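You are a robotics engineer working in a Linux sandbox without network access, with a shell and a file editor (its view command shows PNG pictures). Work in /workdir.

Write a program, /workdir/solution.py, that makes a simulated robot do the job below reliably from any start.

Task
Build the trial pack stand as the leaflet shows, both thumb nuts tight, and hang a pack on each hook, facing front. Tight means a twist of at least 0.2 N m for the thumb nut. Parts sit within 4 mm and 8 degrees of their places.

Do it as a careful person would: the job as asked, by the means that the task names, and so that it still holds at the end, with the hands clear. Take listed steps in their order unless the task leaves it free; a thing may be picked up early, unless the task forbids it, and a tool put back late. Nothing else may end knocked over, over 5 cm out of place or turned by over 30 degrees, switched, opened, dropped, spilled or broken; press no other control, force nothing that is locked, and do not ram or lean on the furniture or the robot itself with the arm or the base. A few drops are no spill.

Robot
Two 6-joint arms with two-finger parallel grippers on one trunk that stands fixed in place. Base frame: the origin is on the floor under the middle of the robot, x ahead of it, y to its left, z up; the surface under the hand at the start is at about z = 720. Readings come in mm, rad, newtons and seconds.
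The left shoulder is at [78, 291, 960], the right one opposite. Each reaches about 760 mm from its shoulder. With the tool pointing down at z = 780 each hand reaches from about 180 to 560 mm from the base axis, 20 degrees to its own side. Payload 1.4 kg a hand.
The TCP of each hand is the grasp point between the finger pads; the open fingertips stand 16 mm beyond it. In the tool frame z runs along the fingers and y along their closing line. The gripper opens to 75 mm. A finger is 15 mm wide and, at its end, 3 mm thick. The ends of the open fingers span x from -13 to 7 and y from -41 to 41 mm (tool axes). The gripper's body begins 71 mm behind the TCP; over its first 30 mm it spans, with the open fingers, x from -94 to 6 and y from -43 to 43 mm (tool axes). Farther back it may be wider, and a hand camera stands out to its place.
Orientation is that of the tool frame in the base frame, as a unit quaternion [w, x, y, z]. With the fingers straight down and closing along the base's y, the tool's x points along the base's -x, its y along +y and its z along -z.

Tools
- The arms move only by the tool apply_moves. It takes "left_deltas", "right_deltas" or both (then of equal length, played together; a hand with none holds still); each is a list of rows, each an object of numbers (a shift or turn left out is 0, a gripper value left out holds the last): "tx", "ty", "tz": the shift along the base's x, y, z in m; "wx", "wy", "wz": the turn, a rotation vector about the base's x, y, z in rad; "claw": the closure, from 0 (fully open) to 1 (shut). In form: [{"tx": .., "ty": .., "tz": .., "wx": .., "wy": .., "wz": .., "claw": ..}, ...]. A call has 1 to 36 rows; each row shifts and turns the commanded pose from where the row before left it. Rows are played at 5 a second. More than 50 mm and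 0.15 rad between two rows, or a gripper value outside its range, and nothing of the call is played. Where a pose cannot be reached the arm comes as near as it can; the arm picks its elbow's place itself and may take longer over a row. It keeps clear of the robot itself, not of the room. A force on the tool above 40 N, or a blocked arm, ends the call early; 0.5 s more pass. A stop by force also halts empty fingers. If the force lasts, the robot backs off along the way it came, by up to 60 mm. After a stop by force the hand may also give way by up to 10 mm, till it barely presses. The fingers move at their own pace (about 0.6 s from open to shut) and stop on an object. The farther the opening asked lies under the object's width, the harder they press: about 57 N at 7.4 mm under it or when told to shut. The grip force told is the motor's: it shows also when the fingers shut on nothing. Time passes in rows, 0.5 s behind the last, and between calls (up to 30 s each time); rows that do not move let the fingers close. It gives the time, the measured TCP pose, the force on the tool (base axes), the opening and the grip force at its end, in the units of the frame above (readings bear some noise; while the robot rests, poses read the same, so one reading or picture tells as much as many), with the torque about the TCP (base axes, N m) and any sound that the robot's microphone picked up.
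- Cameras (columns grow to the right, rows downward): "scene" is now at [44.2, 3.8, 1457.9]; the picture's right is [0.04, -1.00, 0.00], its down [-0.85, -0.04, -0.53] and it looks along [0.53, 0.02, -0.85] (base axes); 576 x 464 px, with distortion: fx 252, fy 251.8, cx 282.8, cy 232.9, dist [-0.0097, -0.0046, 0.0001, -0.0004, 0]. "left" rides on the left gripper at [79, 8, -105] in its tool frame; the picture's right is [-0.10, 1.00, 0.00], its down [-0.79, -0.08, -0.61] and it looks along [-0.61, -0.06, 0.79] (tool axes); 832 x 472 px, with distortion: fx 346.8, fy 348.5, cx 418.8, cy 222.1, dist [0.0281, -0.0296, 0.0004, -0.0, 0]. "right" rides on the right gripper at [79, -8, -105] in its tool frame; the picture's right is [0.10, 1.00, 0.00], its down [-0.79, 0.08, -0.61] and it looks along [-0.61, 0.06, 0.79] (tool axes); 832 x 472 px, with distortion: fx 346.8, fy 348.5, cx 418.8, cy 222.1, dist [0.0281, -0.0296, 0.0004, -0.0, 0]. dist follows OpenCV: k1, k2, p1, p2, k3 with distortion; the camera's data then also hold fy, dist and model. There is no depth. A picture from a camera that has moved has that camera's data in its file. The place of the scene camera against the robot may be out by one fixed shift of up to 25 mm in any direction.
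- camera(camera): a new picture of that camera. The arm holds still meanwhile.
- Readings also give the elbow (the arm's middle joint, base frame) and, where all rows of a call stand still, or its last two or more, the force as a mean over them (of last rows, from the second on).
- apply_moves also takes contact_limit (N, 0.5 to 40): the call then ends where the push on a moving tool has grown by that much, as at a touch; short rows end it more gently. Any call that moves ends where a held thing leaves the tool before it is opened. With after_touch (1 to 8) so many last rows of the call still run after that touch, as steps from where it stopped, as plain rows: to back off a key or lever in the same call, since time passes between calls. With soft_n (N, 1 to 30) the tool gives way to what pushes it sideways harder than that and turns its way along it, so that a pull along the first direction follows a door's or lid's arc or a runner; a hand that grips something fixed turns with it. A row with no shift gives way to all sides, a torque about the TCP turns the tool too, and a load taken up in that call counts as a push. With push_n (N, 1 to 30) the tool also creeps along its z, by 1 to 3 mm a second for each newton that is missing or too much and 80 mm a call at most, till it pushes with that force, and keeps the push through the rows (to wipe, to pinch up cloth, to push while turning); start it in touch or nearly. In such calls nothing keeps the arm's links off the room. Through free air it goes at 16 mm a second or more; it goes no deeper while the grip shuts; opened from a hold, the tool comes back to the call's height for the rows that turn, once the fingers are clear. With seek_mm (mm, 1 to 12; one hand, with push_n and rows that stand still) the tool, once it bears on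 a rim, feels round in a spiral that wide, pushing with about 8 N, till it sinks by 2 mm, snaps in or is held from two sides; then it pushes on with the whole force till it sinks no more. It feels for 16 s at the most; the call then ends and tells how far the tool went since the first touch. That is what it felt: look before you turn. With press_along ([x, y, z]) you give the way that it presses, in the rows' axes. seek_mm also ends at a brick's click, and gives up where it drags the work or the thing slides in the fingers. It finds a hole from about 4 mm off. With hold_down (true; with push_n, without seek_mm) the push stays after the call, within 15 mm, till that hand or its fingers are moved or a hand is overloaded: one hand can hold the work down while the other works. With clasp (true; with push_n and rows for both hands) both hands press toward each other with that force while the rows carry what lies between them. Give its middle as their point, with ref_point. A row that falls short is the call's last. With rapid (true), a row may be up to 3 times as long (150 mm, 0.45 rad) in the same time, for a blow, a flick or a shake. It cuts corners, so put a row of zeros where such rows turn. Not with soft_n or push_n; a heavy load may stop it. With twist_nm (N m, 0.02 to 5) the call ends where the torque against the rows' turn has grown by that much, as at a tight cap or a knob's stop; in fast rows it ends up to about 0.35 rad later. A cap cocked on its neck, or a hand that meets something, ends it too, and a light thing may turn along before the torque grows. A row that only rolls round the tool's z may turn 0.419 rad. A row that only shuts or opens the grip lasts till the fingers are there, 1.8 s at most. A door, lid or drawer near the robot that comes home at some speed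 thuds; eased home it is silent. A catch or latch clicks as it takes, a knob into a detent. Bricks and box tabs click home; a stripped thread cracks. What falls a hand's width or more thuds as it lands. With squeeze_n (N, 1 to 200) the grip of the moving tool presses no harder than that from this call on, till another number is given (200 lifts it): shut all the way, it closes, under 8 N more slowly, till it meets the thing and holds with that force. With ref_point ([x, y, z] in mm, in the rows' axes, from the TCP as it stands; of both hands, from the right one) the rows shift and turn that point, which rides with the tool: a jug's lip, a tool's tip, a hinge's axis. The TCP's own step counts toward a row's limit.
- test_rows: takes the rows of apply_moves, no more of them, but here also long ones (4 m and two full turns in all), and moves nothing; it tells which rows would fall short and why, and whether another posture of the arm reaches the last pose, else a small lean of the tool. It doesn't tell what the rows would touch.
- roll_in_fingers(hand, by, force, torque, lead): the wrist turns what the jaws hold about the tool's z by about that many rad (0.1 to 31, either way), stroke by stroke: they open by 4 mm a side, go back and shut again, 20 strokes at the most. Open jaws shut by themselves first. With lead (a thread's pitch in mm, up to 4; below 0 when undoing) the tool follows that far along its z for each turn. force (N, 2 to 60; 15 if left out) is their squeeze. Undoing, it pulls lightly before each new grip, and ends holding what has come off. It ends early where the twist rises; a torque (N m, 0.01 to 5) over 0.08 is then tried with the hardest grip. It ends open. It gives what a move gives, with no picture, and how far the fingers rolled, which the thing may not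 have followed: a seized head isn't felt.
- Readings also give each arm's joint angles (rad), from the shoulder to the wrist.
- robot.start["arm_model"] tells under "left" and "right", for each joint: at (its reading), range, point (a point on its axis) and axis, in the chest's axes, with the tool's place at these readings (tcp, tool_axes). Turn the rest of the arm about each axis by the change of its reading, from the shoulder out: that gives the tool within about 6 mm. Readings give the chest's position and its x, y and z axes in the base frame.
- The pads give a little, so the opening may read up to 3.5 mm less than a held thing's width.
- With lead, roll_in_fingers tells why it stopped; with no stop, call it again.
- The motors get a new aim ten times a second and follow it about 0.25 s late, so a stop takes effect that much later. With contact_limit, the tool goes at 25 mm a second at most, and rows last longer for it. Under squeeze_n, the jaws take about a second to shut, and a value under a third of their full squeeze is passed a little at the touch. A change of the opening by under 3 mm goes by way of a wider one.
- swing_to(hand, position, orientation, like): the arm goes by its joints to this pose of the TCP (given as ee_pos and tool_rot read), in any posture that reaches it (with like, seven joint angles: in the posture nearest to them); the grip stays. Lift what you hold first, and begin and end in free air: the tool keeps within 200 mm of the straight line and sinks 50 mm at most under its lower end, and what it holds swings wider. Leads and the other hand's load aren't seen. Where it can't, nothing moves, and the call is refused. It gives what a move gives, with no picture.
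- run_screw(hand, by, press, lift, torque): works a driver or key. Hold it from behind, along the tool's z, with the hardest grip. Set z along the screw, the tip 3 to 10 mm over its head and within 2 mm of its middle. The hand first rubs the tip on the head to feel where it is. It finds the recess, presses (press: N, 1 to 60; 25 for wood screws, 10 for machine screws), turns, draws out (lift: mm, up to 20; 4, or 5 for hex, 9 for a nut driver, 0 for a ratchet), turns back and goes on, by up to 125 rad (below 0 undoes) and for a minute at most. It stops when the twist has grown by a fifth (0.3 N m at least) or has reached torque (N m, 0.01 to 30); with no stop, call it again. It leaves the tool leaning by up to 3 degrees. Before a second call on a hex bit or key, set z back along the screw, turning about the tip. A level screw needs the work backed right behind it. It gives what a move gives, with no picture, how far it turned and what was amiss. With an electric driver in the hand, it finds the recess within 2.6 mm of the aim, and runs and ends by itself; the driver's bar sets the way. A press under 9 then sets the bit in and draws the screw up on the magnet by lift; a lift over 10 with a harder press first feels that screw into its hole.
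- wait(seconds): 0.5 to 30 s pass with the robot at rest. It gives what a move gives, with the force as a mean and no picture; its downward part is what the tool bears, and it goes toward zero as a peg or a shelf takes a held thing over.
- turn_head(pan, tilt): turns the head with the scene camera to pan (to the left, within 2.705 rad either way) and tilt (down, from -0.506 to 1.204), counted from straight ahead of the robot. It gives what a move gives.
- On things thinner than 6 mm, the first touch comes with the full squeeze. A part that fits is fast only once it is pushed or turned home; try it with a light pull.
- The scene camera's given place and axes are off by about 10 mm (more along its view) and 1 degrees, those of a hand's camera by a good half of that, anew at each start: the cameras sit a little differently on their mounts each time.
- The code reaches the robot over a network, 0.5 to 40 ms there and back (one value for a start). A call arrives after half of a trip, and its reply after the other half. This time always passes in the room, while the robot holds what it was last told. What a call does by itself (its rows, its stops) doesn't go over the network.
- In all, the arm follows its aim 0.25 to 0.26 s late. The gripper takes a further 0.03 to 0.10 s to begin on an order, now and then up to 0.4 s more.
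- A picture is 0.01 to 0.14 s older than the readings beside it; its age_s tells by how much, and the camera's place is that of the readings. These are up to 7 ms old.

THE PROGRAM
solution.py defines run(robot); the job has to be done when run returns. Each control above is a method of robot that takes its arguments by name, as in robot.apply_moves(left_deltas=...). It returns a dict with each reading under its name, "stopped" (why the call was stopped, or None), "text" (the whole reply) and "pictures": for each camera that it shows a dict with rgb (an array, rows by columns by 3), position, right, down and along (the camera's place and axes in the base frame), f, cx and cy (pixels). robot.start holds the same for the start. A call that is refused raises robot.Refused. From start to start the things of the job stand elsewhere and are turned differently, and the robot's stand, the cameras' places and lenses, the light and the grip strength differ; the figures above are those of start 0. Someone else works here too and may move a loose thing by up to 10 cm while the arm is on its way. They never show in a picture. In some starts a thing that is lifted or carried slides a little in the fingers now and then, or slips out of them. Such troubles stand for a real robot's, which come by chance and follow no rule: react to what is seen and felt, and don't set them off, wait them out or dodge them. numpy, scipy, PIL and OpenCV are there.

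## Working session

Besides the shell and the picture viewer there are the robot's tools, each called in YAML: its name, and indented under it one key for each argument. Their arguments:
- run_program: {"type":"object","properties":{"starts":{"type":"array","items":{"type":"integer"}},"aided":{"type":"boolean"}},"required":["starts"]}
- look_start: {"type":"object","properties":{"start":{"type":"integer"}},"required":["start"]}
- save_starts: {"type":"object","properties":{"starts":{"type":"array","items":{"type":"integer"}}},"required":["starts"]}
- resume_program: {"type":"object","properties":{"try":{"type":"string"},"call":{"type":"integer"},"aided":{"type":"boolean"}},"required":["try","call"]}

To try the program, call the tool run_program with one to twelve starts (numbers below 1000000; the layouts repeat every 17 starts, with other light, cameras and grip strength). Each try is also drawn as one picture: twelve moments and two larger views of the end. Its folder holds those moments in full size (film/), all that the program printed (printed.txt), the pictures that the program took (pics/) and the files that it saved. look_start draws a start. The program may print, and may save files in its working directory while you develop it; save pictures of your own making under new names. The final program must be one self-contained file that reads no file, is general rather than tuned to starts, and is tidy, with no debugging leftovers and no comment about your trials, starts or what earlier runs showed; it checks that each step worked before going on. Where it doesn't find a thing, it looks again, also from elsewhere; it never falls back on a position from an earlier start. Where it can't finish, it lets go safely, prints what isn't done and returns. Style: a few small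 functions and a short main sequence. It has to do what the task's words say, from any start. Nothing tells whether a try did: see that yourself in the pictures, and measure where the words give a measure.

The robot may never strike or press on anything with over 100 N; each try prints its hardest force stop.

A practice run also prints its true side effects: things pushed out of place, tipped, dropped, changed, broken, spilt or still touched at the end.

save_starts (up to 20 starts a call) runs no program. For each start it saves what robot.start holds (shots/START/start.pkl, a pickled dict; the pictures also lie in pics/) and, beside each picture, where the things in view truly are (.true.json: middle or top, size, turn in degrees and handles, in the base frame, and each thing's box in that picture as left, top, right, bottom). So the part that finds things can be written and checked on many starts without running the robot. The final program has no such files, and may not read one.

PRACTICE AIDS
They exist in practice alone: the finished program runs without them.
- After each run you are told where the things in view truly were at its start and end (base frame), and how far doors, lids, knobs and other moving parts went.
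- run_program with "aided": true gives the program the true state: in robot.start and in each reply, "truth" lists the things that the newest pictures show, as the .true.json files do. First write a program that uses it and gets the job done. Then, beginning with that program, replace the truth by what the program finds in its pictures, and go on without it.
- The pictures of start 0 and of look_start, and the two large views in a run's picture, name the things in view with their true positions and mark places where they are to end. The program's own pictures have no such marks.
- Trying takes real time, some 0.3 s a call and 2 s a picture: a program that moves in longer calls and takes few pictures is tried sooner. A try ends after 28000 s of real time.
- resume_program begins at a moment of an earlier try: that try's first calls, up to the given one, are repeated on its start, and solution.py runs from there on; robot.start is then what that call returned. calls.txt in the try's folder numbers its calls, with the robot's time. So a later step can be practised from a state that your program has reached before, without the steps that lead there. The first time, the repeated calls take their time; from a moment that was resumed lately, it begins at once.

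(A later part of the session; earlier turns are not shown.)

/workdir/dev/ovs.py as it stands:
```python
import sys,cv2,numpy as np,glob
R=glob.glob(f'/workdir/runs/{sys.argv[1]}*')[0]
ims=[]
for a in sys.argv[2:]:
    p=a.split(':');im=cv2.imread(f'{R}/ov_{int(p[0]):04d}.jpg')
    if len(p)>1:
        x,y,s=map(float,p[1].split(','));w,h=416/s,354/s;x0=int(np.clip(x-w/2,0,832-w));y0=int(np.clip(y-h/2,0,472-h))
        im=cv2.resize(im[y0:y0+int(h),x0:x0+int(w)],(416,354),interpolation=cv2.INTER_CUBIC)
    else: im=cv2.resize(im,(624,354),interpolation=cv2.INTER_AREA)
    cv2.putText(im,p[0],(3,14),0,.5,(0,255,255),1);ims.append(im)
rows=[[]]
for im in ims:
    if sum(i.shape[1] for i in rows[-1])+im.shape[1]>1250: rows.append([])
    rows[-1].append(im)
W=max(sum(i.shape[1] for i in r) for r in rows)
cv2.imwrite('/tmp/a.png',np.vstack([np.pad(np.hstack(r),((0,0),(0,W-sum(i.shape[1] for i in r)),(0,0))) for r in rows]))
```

```bash
cd /workdir/dev; R=$(ls -d /workdir/runs/055*); echo $R; awk '/checkpoint rolled/,0' $R/log.txt | cut -c1-170 | grep -v "^  [a-z]"; grep GLANCE $R/log.txt
```

```text
/workdir/runs/055_start60
==== checkpoint rolled call 514
   #515 right camera basb:79 barb:78 rigp:56 secn:90 sup80
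PULL 0 [-1.1 -0.2  6.1] [397.4 -21.5 900.8]
   TRUE second nut [397.0, -23.0, 891.0] -62.0 1 err [ 0.6 -0.   0.1] 28.4
   TRUE right post [397.0, -23.0, 807.0] -20.0 1 err [-0.1 -1.5  1.1] -108.2
   TRUE bar [435.0, 93.0, 870.0] -108.0 0 err [-0.4 -1.  -0.1] -107.8
   TRUE base [406.0, 101.0, 739.0] -108.0 0 err [-0.4 -0.2 -0.2] -108.1
    #516 apply r n1 [0.  0.  2.5 0.  0.  0. ]  [395.0, -18.4, 905.1] F [-0.3, 0.7, -2.5] w 25.3 Tz 0.08 53.9 
   #517 right camera basb:80 barb:78 rigp:54 secn:89 sup81
PULL 1 [-0.8 -0.   6. ] [397.4 -21.9 901.5] post 0.4538224469498573
   TRUE second nut [397.0, -23.0, 892.0] -62.0 1 err [ 0.6 -0.5 -0.3] 28.4
   TRUE right post [397.0, -23.0, 807.0] -20.0 1 err [-0.1 -1.6  1. ] -108.1
   TRUE bar [435.0, 93.0, 870.0] -108.0 0 err [-0.4 -1.1  0.2] -107.8
   TRUE base [406.0, 101.0, 739.0] -108.0 0 err [-0.4 -0.2 -0.2] -108.1
    #518 apply r n1 [0.  0.  2.5 0.  0.  0. ]  [395.3, -18.4, 907.7] F [-4.8, -3.7, -4.3] w 25.3 Tz 0.03 54.3 
   #519 right camera basb:79 barb:80 rigp:55 secn:90 sup80
PULL 2 [ 0.2 -0.9  6.7] [397.3 -22.  904.2] post 0.14372192037455989
   TRUE second nut [397.0, -23.0, 894.0] -62.0 1 err [ 0.6 -0.6  0.4] 28.5
   TRUE right post [397.0, -23.0, 810.0] -19.0 1 err [-0.1 -1.6 -2.3] -108.0
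   TRUE bar [435.0, 94.0, 871.0] -108.0 1 err [ 0.3 -1.6 -0.7] -107.6
   TRUE base [406.0, 101.0, 739.0] -108.0 0 err [-0.4 -0.2 -0.2] -108.1
    #520 apply r n1 [0.  0.  2.5 0.  0.  0. ]  [396.0, -18.5, 909.6] F [-6.6, -4.2, -6.0] w 25.3 Tz 0.1 54.2 
   #521 right camera basb:81 barb:79 rigp:54 secn:90 sup80
PULL 3 [ 0.3 -0.5  6.2] [397.8 -21.6 905.9] post -0.66010155011611
   TRUE second nut [397.0, -22.0, 896.0] -62.0 1 err [ 1.1 -1.2  0.1] 28.6
   TRUE right post [397.0, -23.0, 812.0] -19.0 1 err [-0.1 -1.6 -5.1] -108.0
   TRUE bar [435.0, 95.0, 872.0] -108.0 1 err [ 0.5 -2.  -0.5] -107.6
   TRUE base [406.0, 101.0, 739.0] -108.0 0 err [-0.4 -0.2 -0.2] -108.1
    #522 apply r n1 [0.  0.  2.5 0.  0.  0. ]  [395.7, -17.9, 910.7] F [-5.1, -4.2, -7.2] w 25.3 Tz 0.08 54.0 
   #523 right camera basb:77 barb:78 rigp:53 secn:88 sup80
PULL 4 [-0.2 -0.9  7.3] [397.5 -20.9 906.9] post -0.8976662056481928
   TRUE second nut [397.0, -21.0, 897.0] -62.0 1 err [ 0.8 -1.5  0.1] 28.5
   TRUE right post [397.0, -23.0, 813.0] -19.0 1 err [-0.1 -1.6 -6.4] -108.0
   TRUE bar [435.0, 95.0, 872.0] -108.0 1 err [ 0.3 -2.  -0.4] -107.5
   TRUE base [406.0, 101.0, 739.0] -108.0 0 err [-0.4 -0.2 -0.2] -108.1
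    #524 apply r n1 [0.  0.  2.5 0.  0.  0. ]  [396.1, -18.1, 912.6] F [-5.6, -3.4, -9.4] w 25.3 Tz 0.08 53.7 
   #525 right camera basb:77 barb:77 rigp:50 secn:89 sup77
PULL 5 [-0.  -0.7  7.1] [397.8 -21.  908.6] post -0.3341124580082351
   TRUE second nut [397.0, -20.0, 898.0] -62.0 1 err [ 1.1 -2.6  0.8] 28.5
   TRUE right post [397.0, -22.0, 814.0] -19.0 1 err [-0.1 -2.6 -6.8] -108.0
   TRUE bar [435.0, 96.0, 873.0] -108.0 2 err [ 0.3 -2.9 -0.1] -107.5
   TRUE base [406.0, 101.0, 739.0] -108.0 0 err [-0.4 -0.2 -0.2] -108.1
    #526 apply r n1 [ 0.   0.  -2.5  0.   0.   0. ]  [396.2, -18.0, 911.8] F [8.4, 6.3, -1.9] w 25.3 Tz 0.05 53.9 
    #527 apply r n1 [ 0.   0.  -2.5  0.   0.   0. ]  [396.1, -18.0, 909.9] F [5.9, 3.7, -0.8] w 25.3 Tz 0.05 53.9 
    #528 apply r n1 [ 0.   0.  -2.5  0.   0.   0. ]  [395.8, -18.1, 907.6] F [5.8, 3.8, -0.4] w 25.3 Tz 0.05 54.3 
    #529 apply r n1 [ 0.   0.  -2.5  0.   0.   0. ]  [396.0, -18.2, 905.9] F [4.1, 2.5, 0.6] w 25.3 Tz 0.04 54.3 
    #530 apply r n1 [ 0.   0.  -2.5  0.   0.   0. ]  [396.0, -18.6, 904.6] F [3.2, 2.1, 1.8] w 25.3 Tz 0.01 53.7 
   #531 right camera basb:78 rigp:51 barb:69 secn:87 sup77
BACK [ 0.4 -0.5  5.5] [397.6 -21.8 900.8] post -2.760970615648489
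   TRUE second nut [397.0, -22.0, 891.0] -62.0 1 err [ 0.9 -1.4 -0. ] 28.4
   TRUE right post [397.0, -23.0, 807.0] -19.0 1 err [-0.1 -1.6 -2.3] -107.9
   TRUE bar [434.0, 93.0, 870.0] -108.0 0 err [ 1.3 -0.  -1.9] -107.6
   TRUE base [406.0, 101.0, 739.0] -108.0 0 err [-0.4 -0.2 -0.2] -108.1
   GLANCE [0.4 1.8 8.2] [ 0.3 -0.1  0.1] sd 1.02 ERR [-1.5 -0.2 -1.8]
   GLANCE [-0.2  0.1 -4.1] [ 0.6 -0.2  0.4] sd 0.86 ERR [-0.7  0.6 -2.1]
```

```bash
cd /workdir/dev; ./lg 053_start58 'checkpoint set_base' 170 | grep -v "ray az" | head -120
```

```text
==== checkpoint set_base call 89
#89 set_base
#89 base_way
#89 put_aside bar
#89 plan bar [0. 0. 0.] 
#89 grasp bar left grip(p30 w6 b7)
#89 travel right [ 135.2 -506.7 1000. ]
#91 travel left [265.2 178.5 795.5] 
 #94 left basb:85 barb:2 holh:87 grep:70 firn:87 lefp:- firh:75 sup82
 !! grasp the bar is not where it was
==== checkpoint setback call 95
#95 recover
#95 set_base
#95 examine base
#95 travel left [370.9 168.7 876.2] 
 #98 left basb:82 holh:88 barb:1 firh:68 secn:90 lefp:- sup65
#98 base_way
#98 put_aside bar
#98 examine bar
#98 travel left [238.1 200.6 869.2] 
 #101 left basb:84 barb:2 blup:92 firn:93 grep:81 secn:81 sup76
#101 travel left [179.3 90.7 920.6] 
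 #104 left basb:78 holh:85 barb:5 lefp:70 firh:68 grep:84 secn:91 sup81
#104 locate bar
#104 travel left [237.1 88. 857.6] 
 #107 left basb:77 grep:90 blup:87 firn:85 sup69
#107 spot bar 
 -> True
#107 travel left [259.6 151.6 866.7] 
 #110 left basb:83 barb:36 grep:79 blup:85 sup77
#110 travel left [259.6 244.7 866.7] 
 #113 left basb:87 barb:31 blup:94 grep:80 firn:92 sup83
#113 travel left [ 135.2 506.7 1000. ]
#115 travel right [338.7 76.5 815.4] 
 #119 right basb:81 barb:33 blup:82 grep:78 firn:80 sup68
 RESOLVE bar 3 False 0.005 [306.5 196.2 728.7] [ 9.7 2.2 -0. ]
#119 travel right [ 135.2 -506.7 1000. ]
#122 spot bar 
 -> True
#122 travel left [306.8 168.4 874.6] 
 #125 left basb:84 barb:44 blup:89 holh:89 firh:72 secn:89 sup79
#125 travel left [389.5 231.3 852.9] 
 #128 left basb:89 barb:23 grep:80 firn:90 sup58
#128 travel left [ 135.2 506.7 1000. ]
#130 travel right [346.8 71.8 874.6] 
 #133 right basb:86 grep:76 blup:76 barb:55 firn:85 sup73
 RESOLVE bar 3 False -0.019 [318.4 136.2 728.8] [9.7 2.2 0. ]
#133 spot bar 
 -> True
#133 travel right [ 135.2 -506.7 1000. ]
#135 travel left [309.2 187.4 866.6] 
 #138 left basb:87 barb:41 firn:90 lefp:74 sup85
#138 travel left [234.6 70.9 918.1] 
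 #141 left basb:80 holh:85 barb:40 grep:85 lefp:69 rigp:60 firh:67 sech:87 firn:89 sup74
#141 travel left [ 135.2 506.7 1000. ]
#143 travel right [365.3 -22.1 884.3] 
 #146 right basb:83 barb:31 firn:82 secn:90 sup68
 RESOLVE bar 3 True 0.044 [314.3 201.8 728.5] [ 9.8 2.2 -0. ]
 TRUE bar [309.0, 201.0, 731.0] -77.0 0 err [ 5.3 0.8 -2.5] -77.3
#146 plan bar [0. 0. 0.] 
 !! plan there is no way to take the bar to its place
==== checkpoint setback call 146
#146 recover
#146 make_room bar
#146 put_aside green pack 
#146 plan green pack [0. 0. 0.] 
#146 grasp green pack left grip(p-40 w48 b13)
#146 travel right [ 135.2 -506.7 1000. ]
#148 travel left [229.4 279. 826.8] 
 #151 left basb:81 grep:82 barb:25 firn:90 sup83
 #154 left grep:81 basb:79 barb:30 firn:91 sup57
#164 check_load left
 #165 left basb:84 grep:82 barb:27 firn:93 secn:91 sup77
#165 plan green pack [0. 0. 0.] 
#165 set_down left [285. 465. 720.] [285. 465. 720.]
#165 travel left [283.2 472.4 817.3]
#167 check_load left
 #168 left grep:79 orap:86
#172 let_go left grip(p-40 w48 b13)
 #175 left orap:85 grep:84
#175 set_base
#175 base_way
#175 put_aside bar
#175 plan bar [0. 0. 0.] 
 !! plan there is no way to take the bar to its place
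==== checkpoint setback call 175
#175 recover
#175 make_room bar
#175 put_aside first nut 
#175 plan first nut [0. 0. 0.] 
#175 grasp first nut left grip(p-40 w27 b12)
#175 travel left [227.9 96.3 789. ] 
 #178 left barb:42 basb:92 firn:88 sup57
 #181 left barb:37 basb:86 firn:85 sup51
#192 check_load left
 #193 left barb:37 basb:86 firn:94 sup51
#193 plan first nut [0. 0. 0.] 
#193 set_down left [530. 445. 720.] [530. 445. 720.]
#193 travel left [525.5 450.7 778.7]
#195 check_load left
 #196 left blup:81 orap:83 firn:92 basb:- grep:-
#200 let_go left grip(p-40 w27 b12)
 #203 left orap:76 blup:81 firn:73 grep:68
#203 set_base
#203 base_way
#203 put_aside bar
#203 plan bar [0. 0. 0.] 
 !! plan there is no way to take the bar to its place
==== checkpoint setback call 203
#203 recover
#203 make_room bar
#203 put_aside blue pack 
#203 plan blue pack [0. 0. 0.] 
#203 grasp blue pack left grip(p10 w48 b0)
#203 travel left [411.6 313.8 830.5] 
 #206 left basb:75 blup:81 orap:81 firn:83 barb:31 sup63
 #210 left basb:69 blup:82 orap:95 firn:85 sup53
#220 check_load left
 #221 left basb:69 blup:85 orap:94 firn:90 sup59
#221 plan blue pack [0. 0. 0.] 
```

```bash
cd /workdir/dev; python3 ovs.py 053_start58 107 110 119 138 141 146; sed -n '/^def bar_shape/,/^def nut_shape/p' src/b_shapes.py; cat src/c_vision.py
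```

```text
def bar_shape():
    shape = Shape(4)
    shape.prism(box(-113.5, 113.5, -3, 3), 0, BAR_HEIGHT, seen='bottom top')
    shape.spacing = 1.8
    for x in (-SOCKET_X, SOCKET_X):
        shape.prism(disc(9, x), 0, BAR_HEIGHT)
        shape.outline(disc(3.5, x, corners=10), BAR_HEIGHT)
        shape.outline(disc(3.5, x, corners=10), 0, rx(180))
    for hook, side in product((-HOOK_PITCH, 0, HOOK_PITCH), (-14.5, 14.5)):
        stop = np.array([[-3, 0.1], [3, 0.1], [1.5, 3], [-1.5, 3]]) + [hook + side, BAR_HEIGHT]
        shape.prism(stop, -3, 3, rx(90), seen='sides')
    for frame, z in ((rx(90), 3), (rz(180) @ rx(90), 3)):
        shape.paint('dark', np.linspace(-105, 105, 8), [10], z, frame)
    shape.paint('dark', [-128, -100, -73, -37, 0, 37, 73, 100, 128], [0], BAR_HEIGHT)
    shape.paint('pale', [-100, -50, 0, 50, 100], [-24, 24], 0)
    shape.paint('pale', [-148, 148], [0], 0)
    return shape.finish()


def nut_shape():
# ---------------------------------------------------------------- pictures

class View:
    """A picture with its lens. Points are given in the camera's frame."""

    def __init__(self, picture, camera):
        self.camera, self.hands = camera, None
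        self.focal = np.array([picture['f'], picture.get('fy', picture['f'])])
        self.centre = np.array([picture['cx'], picture['cy']])
        self.lens = np.array(picture.get('dist', np.zeros(5)), float)
        left, _, right = np.linalg.svd(np.c_[picture['right'], picture['down'], picture['along']])
        self.told = shift(*picture['position'])
        self.told[:3, :3] = left @ right
        image = cv2.GaussianBlur(picture['rgb'].astype(np.float32), (0, 0), 0.7)
        self.size = np.array(image.shape[1::-1])
        pixels = image[::4, ::4].reshape(-1, 3)
        greys = pixels[pixels.min(1) > 0.7 * pixels.max(1)]
        bright = greys[np.argsort(greys.sum(1))[int(0.8 * len(greys)):int(0.97 * len(greys))]]
        self.image = image * (200 / np.median(bright, 0))

    def project(self, points):
        flat = points[..., :2] / np.maximum(points[..., 2:], 1)
        x, y = flat[..., 0], flat[..., 1]
        square_radius = np.minimum(x * x + y * y, 2.2)
        k1, k2, p1, p2 = self.lens[:4]
        scale = 1 + square_radius * (k1 + k2 * square_radius) + 2 * p1 * y + 2 * p2 * x
        bent = np.stack([x * scale + p2 * square_radius, y * scale + p1 * square_radius], -1)
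        return bent * self.focal + self.centre

    def inside(self, points):
        pixels = self.project(points)
        return (points[..., 2] > 20) & (pixels > 4).all(-1) & (pixels < self.size - 5).all(-1)

    def across(self, points, along):
        """The pixels of edge points and the directions across their edges."""
        pixels = self.project(points)
        return pixels, unit(self.project(points + 0.1 * along) - pixels)[..., ::-1] * [-1, 1]

    def lookup(self, layer, pixels):
        pixels = np.clip(pixels.round(), 0, self.size - 1).astype(int)
        return layer[pixels[..., 1], pixels[..., 0]]

    @lru_cache(2)
    def colours(self):
        """For each pixel and each of COLOURS whether it has that colour."""
        hue, strength, value = cv2.split(cv2.cvtColor(self.image, cv2.COLOR_RGB2HSV))
        vivid = (strength > 0.28) & (value > 30)
        hats = [cv2.morphologyEx(value, kind, np.ones((11, 11))) for kind in (cv2.MORPH_TOPHAT, cv2.MORPH_BLACKHAT)]
        thin = cv2.dilate(np.maximum(*hats), np.ones((7, 7))) > 28
        return np.dstack([vivid & ((hue < 15) | (hue > 335)), vivid & (hue >= 15) & (hue < 50),
                          vivid & (hue > 85) & (hue < 175), vivid & (strength > 0.36) & (hue > 195) & (hue < 255),
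                          (strength < 0.3) & (value < 110), (strength < 0.22) & (value > 75), thin])

    @lru_cache(4)
    def edges(self, blur):
        """Edge strength with twice the edge's direction as a complex number, smeared over some pixels."""
        dx, dy = (cv2.Sobel(self.image, cv2.CV_32F, *order) / 4 for order in ((1, 0), (0, 1)))
        tensor = ((dx + 1j * dy) ** 2).mean(2)
        tensor /= np.abs(tensor) + 14 ** 2
        parts = [cv2.GaussianBlur(part, (0, 0), blur) for part in (tensor.real, tensor.imag)]
        return (parts[0] + 1j * parts[1]) * max(1, 0.8 * blur)

    def nearest_edges(self, pixels, normals, reach, contrast):
        """For each pixel the offset along its normal to the likeliest edge, and that edge's strength."""
        offsets = np.arange(-int(reach) - 2, int(reach) + 3)
        grid = (pixels[:, None, None] + offsets[:, None, None] * normals[:, None, None]
                + np.array([-2, -1, 0, 1, 2])[:, None] * (normals[:, ::-1] * [1, -1])[:, None, None])
        samples = cv2.remap(self.image, grid.reshape(len(pixels), -1, 2).astype(np.float32), None,
                            cv2.INTER_LINEAR, borderMode=cv2.BORDER_REPLICATE)
        profile = samples.reshape(grid.shape[:3] + (3,)).mean(2)
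        slope = norm(profile[:, 2:] - profile[:, :-2], axis=2) / np.sqrt(3)
        middle, light = slope[:, 1:-1], np.minimum(1, (profile[:, 2:-2].mean(2) + 15) / 150)
        strength = (middle > slope[:, :-2]) * (middle >= slope[:, 2:]) * middle ** 2 / (middle ** 2 + light * contrast ** 2)
        best = (strength * np.exp(-(offsets[2:-2] / reach) ** 2)).argmax(1)
        rows = np.arange(len(best))
        before, peak, after = slope[rows, best], slope[rows, best + 1], slope[rows, best + 2]
        fine = np.clip(0.5 * (before - after) / np.minimum(before - 2 * peak + after, -1e-6), -0.5, 0.5)
        return offsets[2:-2][best] + fine, strength[rows, best]

    def visible(self, shape, pose, screens):
        """The edge points and spots of a shape that are in the picture and not behind any screen."""
        chosen = []
        for indices, points in zip(shape.facing(inv(pose)[:3, 3]), (shape.points, shape.spots)):
            points = apply(pose, points[indices])
            keep = self.inside(points)
            for other, back, grown in screens:
                keep[keep] = ~other.hides(back[:3, 3], apply(back, points[keep]), grown)
            chosen.append(indices[keep])
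        return chosen


class Fit:
    """The pose of a shape in a camera's frame, drawn onto the picture's edges from a first guess."""

    def __init__(self, view, shape, expected, cov, chosen, pose, reaches):
        self.view, self.shape, self.chosen, self.pose = view, shape, chosen, pose
        prior = inv(cov)
        for reach in reaches:
            self.improve(prior, untwist(inv(expected) @ self.pose), reach)
        offset = untwist(inv(expected) @ self.pose)
        self.surprise = offset @ prior @ offset
        self.merit = (self.score + self.key_score) / 2 - 0.004 * self.surprise

    def rates(self):
        """Pixels, normals and how far each edge point moves along its normal with the pose."""
        local = self.shape.points[self.chosen]
        points = apply(self.pose, local)
        pixels, normals = self.view.across(points, self.shape.along[self.chosen] @ self.pose[:3, :3].T)
        pull = normals * self.view.focal / points[:, 2:]
        pull = np.c_[pull, -(pull * points[:, :2]).sum(1) / points[:, 2]] @ self.pose[:3, :3]
        return pixels, normals, np.c_[pull, np.cross(local, pull)]

    def improve(self, prior, offset, reach):
        pixels, normals, rates = self.rates()
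        wanted, strength = self.view.nearest_edges(pixels, normals, reach, self.shape.contrast)
        alone = uncrowded(pixels, normals) if reach < 5 else np.ones(len(pixels))
        step = np.zeros(6)
        for width in np.maximum(0.6, 0.5 * reach * 0.75 ** np.arange(6)):
            miss = rates @ step - wanted
            weights = alone * np.maximum(0, strength - 0.15) / (1 + (miss / width) ** 2) ** 2 / max(1.3, 2 * width) ** 2
            self.information, self.slope = rates.T @ (rates * weights[:, None]), rates.T @ (weights * miss)
            change = -solve(self.information + prior, self.slope + prior @ (offset + step))
            step += change
        self.slope += self.information @ change
        self.pose = self.pose @ twist(step)
        matches = strength * np.exp(-0.4 * (rates @ step - wanted) ** 2)
        self.pixels, self.matches, self.weights = pixels, matches, alone
        leverage = (rates * solve(rates.T @ rates + prior, rates.T).T).sum(1)
        self.score, self.key_score = np.average(matches, weights=alone), np.average(matches, weights=alone * leverage)
        pulls = alone[:, None] * unit(rates[:, :3]) ** 2
        self.support = (matches @ pulls + 1) / (pulls.sum(0) + 2)


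def uncrowded(pixels, normals):
    """Low weights for edges so close to a parallel one that the picture blurs them into one."""
    apart = pixels[None] - pixels[:, None]
    across = np.abs((apart * normals[:, None]).sum(2))
    crowded = (across > 0.8) & (across < 3.5) & ((apart ** 2).sum(2) < 50) & (np.abs(normals @ normals.T) > 0.97)
    return np.where(crowded.any(1), 0.2, 1.0)


def best_fit(view, shape, expected, cov, screens):
    """The best of several fits begun within the uncertainty, or None if too little is in view."""
    chosen = view.visible(shape, expected, screens)[0]
    if len(chosen) < 14:
        return None
    fit = Fit(view, shape, expected, cov, chosen[::1 + len(chosen) // 120], expected, [2])
    rates = fit.rates()[2]
    doubt = np.sqrt(np.percentile(((rates @ cov) * rates).sum(1), 95))
    reaches = [reach for reach in (24, 13, 7, 4, 2.5) if reach < 2.5 * doubt + 4.1]
    for start in [np.zeros(6), *CHANCE.multivariate_normal(np.zeros(6), 1.5 * cov, int(min(60, 3 * doubt)))]:
        other = Fit(view, shape, expected, cov, fit.chosen, expected @ twist(start), reaches[CHANCE.integers(2) * (doubt > 4):])
        fit = max(fit, other, key=lambda candidate: candidate.merit)
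        if fit.merit > 0.8 and len(chosen) > 60 and shape.radius > 100:
            break
    chosen = view.visible(shape, fit.pose, screens)[0]
    return Fit(view, shape, expected, cov, chosen, fit.pose, [3, 2, 2]) if len(chosen) >= 14 else None


def search_tile(view, back, shape, places, rest, screens, colours):
    """Scores a shape resting at these places at every yaw; gives the best pose for each place."""
    centre = places.mean(0)
    blur = float(np.clip(round(3.5 * view.focal[0] / norm(apply(back, centre))), 1.5, 6))
    offsets = ((places - centre) @ back[:3, :3].T)[:, None]
    yaws = np.arange(0, 360, 5 if shape.radius > 70 else 360 if shape.radius < 25 and abs(rest[2, 2]) > 0.9 else 10)
    scores = np.ones((len(yaws), len(places)))
    for yaw, score in zip(yaws, scores):
        pose = back @ shift(*centre) @ rz(yaw) @ rest
        edges, spots = shape.facing(inv(pose)[:3, 3], 90)
        if len(spots):
            pixels = view.project(apply(pose, shape.spots[spots]) + offsets)
            votes = view.lookup(colours, pixels)[:, np.arange(len(spots)), shape.colours[spots]]
            score *= share(votes, view.lookup(screens, pixels))
            score *= score > 0.5
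        if score.any():
            points = apply(pose, shape.points[edges])
            normals = view.across(points, shape.along[edges] @ pose[:3, :3].T)[1] @ [1, -1j]
            pixels = view.project(points + offsets[score > 0])
            votes = np.clip((view.lookup(view.edges(blur), pixels) * normals ** 2).real, -0.2, 0.7) / 0.7
            score[score > 0] *= share(votes, view.lookup(screens, pixels))
    return [(column.max(), shift(*place) @ rz(yaws[column.argmax()]) @ rest)
            for place, column in zip(places, scores.T) if column.max() > 0.2]


def share(votes, unseen):
    """The mean vote of each row; what cannot be seen counts as a weak vote."""
    return np.where(unseen, 0.35, votes).mean(1)
```

View /tmp/a.png

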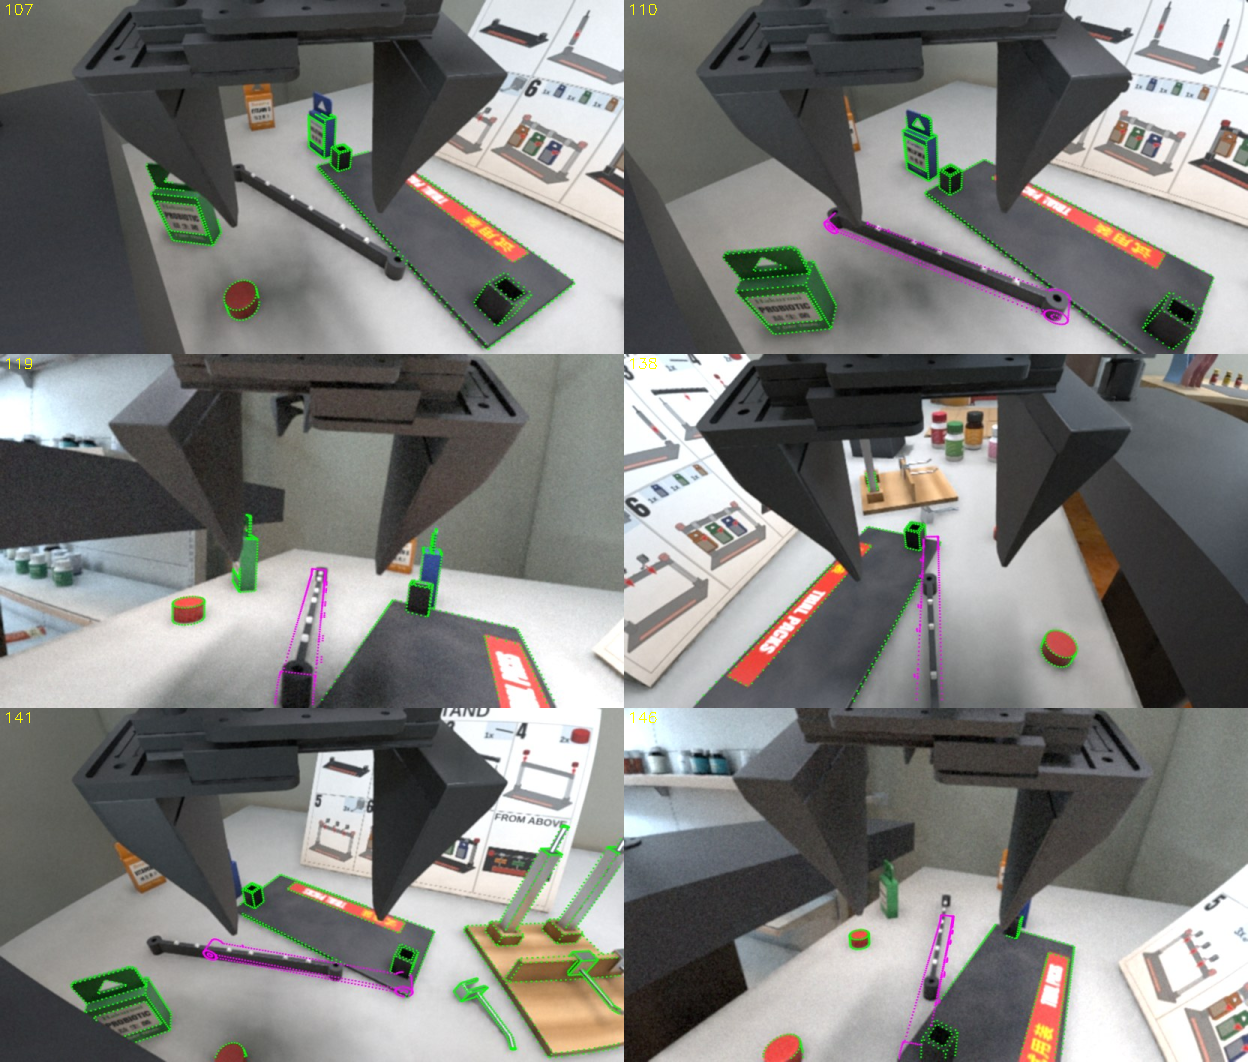

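```bash
cd /workdir/dev; ls; wc -l src/*; cp -r src bak/src_055; cat src/f_sight.py
```

```text
bak
crop.py
dbg.py
ed.py
g1.pkl
g1.py
g2.py
g3.pkl
g3.py
g4.py
g5.py
g6.py
g7.py
geo.py
head0.py
k0.py
lay.py
lg
lib.py
mk.sh
mont.py
n.txt
near.py
ovs.py
script.py
script_drop.py
script_whole.py
shapes0.py
src
t1.py
t10.py
t11.py
t12.py
t13.py
t14.py
t15.py
t16.py
t2.py
t3.py
t4.py
t5.py
t6.py
t7.py
t8.py
t9.py
tail.py
v0.py
x1.py
   118 src/a_geo.py
   253 src/b_shapes.py
   189 src/c_vision.py
   183 src/d_belief.py
   113 src/e_parts.py
   288 src/f_sight.py
   247 src/g_arms.py
   219 src/h_look.py
   227 src/i_plan.py
   169 src/j_hands.py
   286 src/k_fit.py
   130 src/l_job.py
  2422 total
# ---------------------------------------------------------------- seeing the table

CELL = 5.0
GRID = np.stack(np.meshgrid(np.arange(150, 900, CELL), np.arange(-650, 650, CELL), [TABLE], indexing='ij'), -1)[:, :, 0]
SEEN, GOOD, BORNE_OUT = 0.48, 0.62, 0.025
TRAYS = {'base': PLATE, 'holder': 10.0}
SHIFTED, JOSTLED = spread(3, 3, 0.3, 0.2, 0.2, 3), spread(1.5, 1.5, 1.5, 2, 2, 2)

Trial = namedtuple('Trial', 'support view pose belief')


def opened(mask, cells):
    return cv2.morphologyEx(mask.astype(np.uint8), cv2.MORPH_OPEN, np.ones((cells, cells), np.uint8))


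def depth_in(mask):
    """For each cell of a map how far it lies inside a mask."""
    return CELL * np.minimum(100, cv2.distanceTransform(mask.astype(np.uint8), cv2.DIST_L2, 5))


def around(point, radius):
    """A map that falls off from one at a point."""
    return np.exp(-((GRID[..., :2] - point[:2]) ** 2).sum(2) / radius ** 2)


def cells(points):
    return np.clip(((points[..., :2] - GRID[0, 0, :2]) / CELL).round().astype(np.int32), 0, np.array(GRID.shape[:2]) - 1)


def on_map(layer, points):
    return layer[tuple(np.moveaxis(cells(points), -1, 0))]


class World(Belief):
    """The arms, the cameras and the parts as they are believed to be, and the room left between them."""

    def __init__(self):
        super().__init__()
        self.add('table', Frame(None, shift(0, 0, TABLE)), spread(0, 0, 1, 0, 0, 0))
        self.parts, self.openings, self.fallen, self.facing = [], {}, set(HOOKS), dict.fromkeys(KINDS, 0.0)
        self.room = self.floor = self.inland = np.full(GRID.shape[:2], 100.0)

    def place(self, name, parent, pose, cov, about=None):
        self.put(name, parent, pose, cov, about)
        self.parts = [part for part in KINDS if part in self.parts or part == name]

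    def forget(self, name):
        self.parts = [part for part in self.parts if part != name]

    def askew(self, name):
        """Whether a part lies where it fell, and so maybe against a ground on which it hardly shows."""
        return name in self.fallen and self.frames[name].parent == 'table'

    def family(self, name):
        """A part and all that rides on it."""
        return [name] + [kin for part in self.parts if self.frames[part].parent == name for kin in self.family(part)]

    def hands_in(self, view):
        return [(gripper_shape(round(opening), view.camera != hand + ' camera'), self.pose(hand), 1.0)
                for hand, opening in self.openings.items()]

    def keep(self, view, label):
        """Notes where the camera and the hands were for a picture, so that it can be used after they have moved."""
        self.put(label, None, self.pose(view.camera), spread(0.8, 0.8, 0.8, 0.25, 0.25, 0.25))
        view.hands, view.camera = self.hands_in(view), label
        return view

    def screens(self, view, skip):
        """What can stand between a camera and a part."""
        eye = self.pose(view.camera)
        things = [(KINDS[name].shape, self.pose(name), -0.2) for name in self.parts if name not in skip]
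        things += view.hands or self.hands_in(view)
        return [(shape, inv(pose) @ eye, grown) for shape, pose, grown in things + [(DECK, EYE, -6.0)]]

    def model(self, name):
        return fingers_shape(round(self.openings[name], 1)) if name in SIDE else KINDS[name].shape

    def fitted(self, view, name, within=None):
        """The best fit of a part, or of a hand's fingers, and the noise that the picture's blur gives it."""
        shape, (expected, cov) = self.model(name), self.relative(name, view.camera)
        points = apply(expected, shape.points)
        middle = np.average(shape.points, 0, (view.inside(points) + 1e-6) / (points ** 2).sum(1)) * (name not in SIDE)
        ray = middle - inv(expected)[:3, 3]
        blur = (0.7 if view.camera == 'scene' else 0.35) * norm(ray) / view.focal[0]
        noise = spread(*[blur] * 3, *[0.1 + blur / min(shape.radius, 80) / DEG] * 3)
        noise[:3, :3] += np.outer(ray, ray) / 300 ** 2
        noise = adjoint(shift(*middle)) @ noise @ adjoint(shift(*middle)).T
        screens = [] if name in SIDE else self.screens(view, [name])
        fit = best_fit(view, shape, expected, noise + (cov if within is None else within), screens)
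        if fit and (fit.surprise > 30 or name != 'base' and self.painted(view, shape, fit.pose, screens) < 0.5):
            fit.score = 0.0
        if fit and name == 'base':
            fit.score = min(fit.score, 1.7 * fit.support[0])
        return fit, noise

    def observe(self, view, name, within=None):
        """Takes in a good fit. Gives its score, or None if the thing is not in view. If the fit is poor,
        it tries whether the part has shifted a little or the hand is not quite where it was thought to be."""
        fit, noise = self.fitted(view, name, within)
        if fit and fit.score < GOOD and within is None and name in self.parts:
            before = self.cov.copy()
            self.loosen(name, SHIFTED if self.frames[name].parent == 'table' else JOSTLED)
            self.loosen(self.frames[view.camera].parent or view.camera, spread(2, 2, 2, 0.4, 0.4, 0.4))
            wider = self.fitted(view, name)[0]
            if wider and wider.score > max(SEEN + 0.05, fit.score + 0.12):
                fit = wider
            else:
                self.cov = before
        if fit and fit.score >= SEEN - 0.1 * self.askew(name):
            self.absorb(name, view.camera, fit, noise * (1 + (max(0, 0.72 - fit.score) / 0.07) ** 2))
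        return fit and fit.score

    def observe_all(self, view, names):
        """Observes parts, the plainest first; if they do not agree with that one, it begins with another."""
        extent = {name: KINDS[name].shape.lengths[view.visible(KINDS[name].shape, self.relative(name, view.camera)[0],
                                                               self.screens(view, [name]))[0]].sum() for name in names}
        names = sorted((name for name in names if extent[name] > 25), key=lambda name: -extent[name])
        before, trials = (self.frames, self.cov), [(-1, {}, self.frames, self.cov)]
        for lead in names[:3]:
            self.frames, self.cov = deepcopy(before)
            scores = {name: self.observe(view, name) for name in sorted(names, key=lambda name: name != lead)}
            trials.append((np.mean([0.6 if score is None else score for score in scores.values()]), scores, self.frames, self.cov))
            if trials[-1][0] > GOOD:
                break
        _, scores, self.frames, self.cov = max(trials, key=lambda trial: trial[0])
        return scores

    def suppose(self, name, pose):
        """Puts a part at a pose that a search gave, and tells how far that may be out."""
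        self.place(name, 'table', pose, spread(80, 80, 0.35, 0.2, 0.2, 30))
        self.facing[name] = 0.0
        return spread(3, 3, 3, 1.5, 1.5, 5 if KINDS[name].shape.radius < 70 else 2.5)

    def adopt(self, view, name, pose):
        """Takes a part to lie about at a pose if the picture bears that out."""
        if (self.observe(view, name, self.suppose(name, pose)) or 0) < SEEN:
            self.forget(name)
        return name in self.parts

    @staticmethod
    def painted(view, shape, pose, screens):
        """The share of a shape's lit spots that have their colour if it is at this pose in the camera's frame."""
        spots = view.visible(shape, pose, screens)[1]
        pixels = view.project(apply(pose, shape.spots[spots]))
        votes = view.lookup(view.colours(), pixels)[np.arange(len(spots)), shape.colours[spots]]
        lit = (shape.colours[spots] < COLOURS.index('dark')) & (view.lookup(view.image, pixels).max(1) > 32)
        return (votes[lit].sum() + 1) / (lit.sum() + 1)

    def silhouettes(self, view, screens, margin):
        mask = np.zeros(view.size[::-1], np.uint8)
        for shape, back, _ in screens:
            for solid in shape.hulls:
                points = apply(inv(back), solid)
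                if (points[:, 2] > 20).sum() > 2:
                    outline = cv2.convexHull(view.project(points[points[:, 2] > 20]).round().astype(np.int32))
                    cv2.fillConvexPoly(mask, outline, 1)
        return cv2.dilate(mask, np.ones((2 * margin + 1,) * 2, np.uint8)) > 0

    def trays(self, name):
        """The flat parts on which a part may lie."""
        return [part for part in self.parts if part in TRAYS and name not in TRAYS]

    def explained(self, view, name):
        """Where a picture shows other things than a part; of the trays only the edges and the print count."""
        mask = self.silhouettes(view, self.screens(view, self.family(name) + self.trays(name)), 1).astype(np.uint8)
        for part in self.trays(name):
            shape, pose = KINDS[part].shape, self.relative(part, view.camera)[0]
            edges, spots = view.visible(shape, pose, [])
            for points, reach in ((shape.points[edges], 3.3), (shape.spots[spots[shape.colours[spots] == COLOURS.index('red')]], 13)):
                for point in apply(pose, points):
                    cv2.circle(mask, view.project(point).round().astype(int), round(reach * view.focal[0] / point[2]), 1, -1)
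        return mask > 0

    def in_range(self, view):
        """A map of the places that are near enough for a camera to make out a part."""
        return (norm(GRID - self.pose(view.camera)[:3, 3], axis=2) < 400) | (view.camera == 'scene')

    def in_sight(self, view, name):
        """A map of the places at which a picture would show a part."""
        points = apply(inv(self.pose(view.camera)), GRID)
        return self.in_range(view) & view.inside(points) & ~view.lookup(self.explained(view, name), view.project(points))

    def odds(self, name, last=None):
        """A map of how likely a part is to lie at each place, given where it was last."""
        odds = (self.inland > -40) & (GRID[..., 0] > 170) & (GRID[..., 0] < 720) & (GRID[..., 1] > -450)
        if name in HOOKS + POSTS:
            odds &= (depth_in(1 - opened(self.floor == 0, 9)) > 20) | (GRID[..., 0] < 290)
        return odds * (1.0 if last is None else 0.1 + 0.9 * around(last, 150))

    def rests(self, name):
        """How a part may lie: upright at first, later also toppled; upside down or wedged only after a fall."""
        kind = KINDS[name]
        if name not in self.frames:
            return kind.rests[:1]
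        return kind.rests + kind.wedged if name in self.fallen else [rest for rest in kind.rests if rest[2, 2] > -0.5]

    def candidates(self, view, name, odds):
        """Poses at which the picture seems to show a part, each with a score, best first."""
        kind, back, colours = KINDS[name], inv(self.pose(view.camera)), view.colours().copy()
        screens, places = self.explained(view, name), GRID[(odds > 0) & self.in_range(view)]
        hints = colours[..., COLOURS.index(kind.colour)] if kind.colour else np.abs(view.edges(1.5)) > 0.4
        hints = cv2.dilate((hints & ~screens).astype(np.uint8), np.ones((7, 7), np.uint8)) > 0
        for part in self.trays(name):
            tray = KINDS[part].shape
            on_it = (np.abs(apply(inv(self.pose(part)), places)[:, :2]) < tray.high[:2]).all(1)
            places = places + np.outer(on_it, [0, 0, TRAYS[part]])
            if name in self.fallen:
                colours[..., COLOURS.index('pale')] |= self.silhouettes(view, [(tray, inv(back @ self.pose(part)), 0)], 4)
        found = []
        for rest in self.rests(name):
            middles = apply(back, places[:, None] + apply(rest, kind.shape.middle) * [[1], [1.8]])
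            likely = places[(view.inside(middles) & view.lookup(hints, view.project(middles))).any(1)]
            tiles = (likely[:, :2] // 100) @ [1, 100]
            for tile in np.unique(tiles):
                found += search_tile(view, back, kind.shape, likely[tiles == tile], rest, screens, colours)
        found, best = [(score * on_map(odds, pose[:3, 3]) ** 0.15, pose) for score, pose in found], []
        for score, pose in sorted(found, key=lambda entry: -entry[0])[:400]:
            if all(norm(untwist(inv(other) @ pose) * [1, 1, 1, 40, 40, 40]) > 14 for _, other in best):
                best.append((score, pose))
        return best[:8]

    def weigh(self, name, pose, views, masks):
        """Fits a part to several pictures, beginning at a pose. Gives, for each picture, by how many its edge points
        are found rather than missing, as a share of all. Where a mask shows other things, none counts as found."""
        shape, fallen = KINDS[name].shape, name in self.fallen
        tilt = min(12, 2 + 300 / shape.radius) if fallen else 0.3
        self.place(name, 'table', pose, spread(5, 5, 4 if fallen else 0.5, tilt, tilt, 6), shift(*apply(pose, shape.middle)))
        for view in views:
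            fit, noise = self.fitted(view, name)
            if fit and fit.score > 0.3:
                self.absorb(name, view.camera, fit, noise)
        support = np.zeros(len(views))
        for index, (view, mask) in enumerate(zip(views, masks)):
            fit = self.fitted(view, name, spread(0.3, 0.3, 0.3, 0.2, 0.2, 0.2))[0]
            if fit and fit.score:
                votes = np.where(view.lookup(mask, fit.pixels), np.minimum(0, fit.matches - 0.35), fit.matches - 0.35)
                support[index] = votes @ fit.weights / len(shape.points)
        return support

    def trials(self, name, views, odds):
        """Ways in which a part may lie, the one that several pictures bear out best first."""
        masks, before, trials = [self.explained(view, name) for view in views], (self.frames, self.cov), []
        flips = KINDS[name].flips if name in self.fallen else [EYE]
        guesses = [(view, pose) for view in views for _, pose in self.candidates(view, name, odds)[:5]]

        def try_out(first, pose):
            self.frames, self.cov = deepcopy(before)
            order = np.roll(np.arange(len(views)), -views.index(first))
            support = self.weigh(name, pose, [views[index] for index in order], [masks[index] for index in order])
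            trials.append(Trial(support.sum() - support.max() / 2, first, self.pose(name), (self.frames, self.cov)))
            trials.sort(key=lambda trial: -trial.support)
        for guess in guesses:
            try_out(*guess)
        for trial, flip in product(trials[:3], flips):
            try_out(trial.view, trial.pose @ flip)
        self.frames, self.cov = before
        return trials

    def resolve(self, name, views, odds):
        """Takes a part to lie as several pictures together bear out best. Tells whether they do."""
        self.forget(name)
        trials = self.trials(name, views, odds)
        if not trials or trials[0].support < BORNE_OUT:
            self.forget(name)
            return False
        self.frames, self.cov = trials[0].belief
        self.loosen(name, JOSTLED if name in self.fallen else SHIFTED)
        self.facing[name] = 0.0
        return True

    def map_room(self, view):
        """Maps, from a scene picture, how far each place is from the table's edge and from things that are not parts."""
        pixels = view.project(apply(inv(self.pose(view.camera)), GRID))
        light = np.log(cv2.GaussianBlur(view.image.mean(2), (0, 0), 0.8) + 20)
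        slope = np.hypot(*np.gradient(light))
        pale = view.colours()[..., COLOURS.index('pale')]
        plain = pale & (slope < max(0.022, 4 * np.median(slope[pale])))
        own = self.silhouettes(view, self.screens(view, [])[:len(self.parts)], 7)
        free = opened(view.lookup(plain | own, pixels), 5)
        labels = cv2.connectedComponents(free, connectivity=4)[1]
        free = (labels == np.bincount(labels[(norm(GRID[..., :2] - [380, 0], axis=2) < 300) & (free > 0)]).argmax()).astype(np.uint8)
        table = cv2.fillConvexPoly(np.zeros_like(free), cv2.convexHull(cv2.findNonZero(free)), 1)
        clutter = opened(1 - opened(depth_in(table) * (1 - free) < 25, 9), 8) * (GRID[..., 0] > 260)
        self.inland = depth_in(table) - depth_in(1 - table)
        self.floor = depth_in(free)
        self.room = depth_in(1 - clutter) - depth_in(clutter)
```

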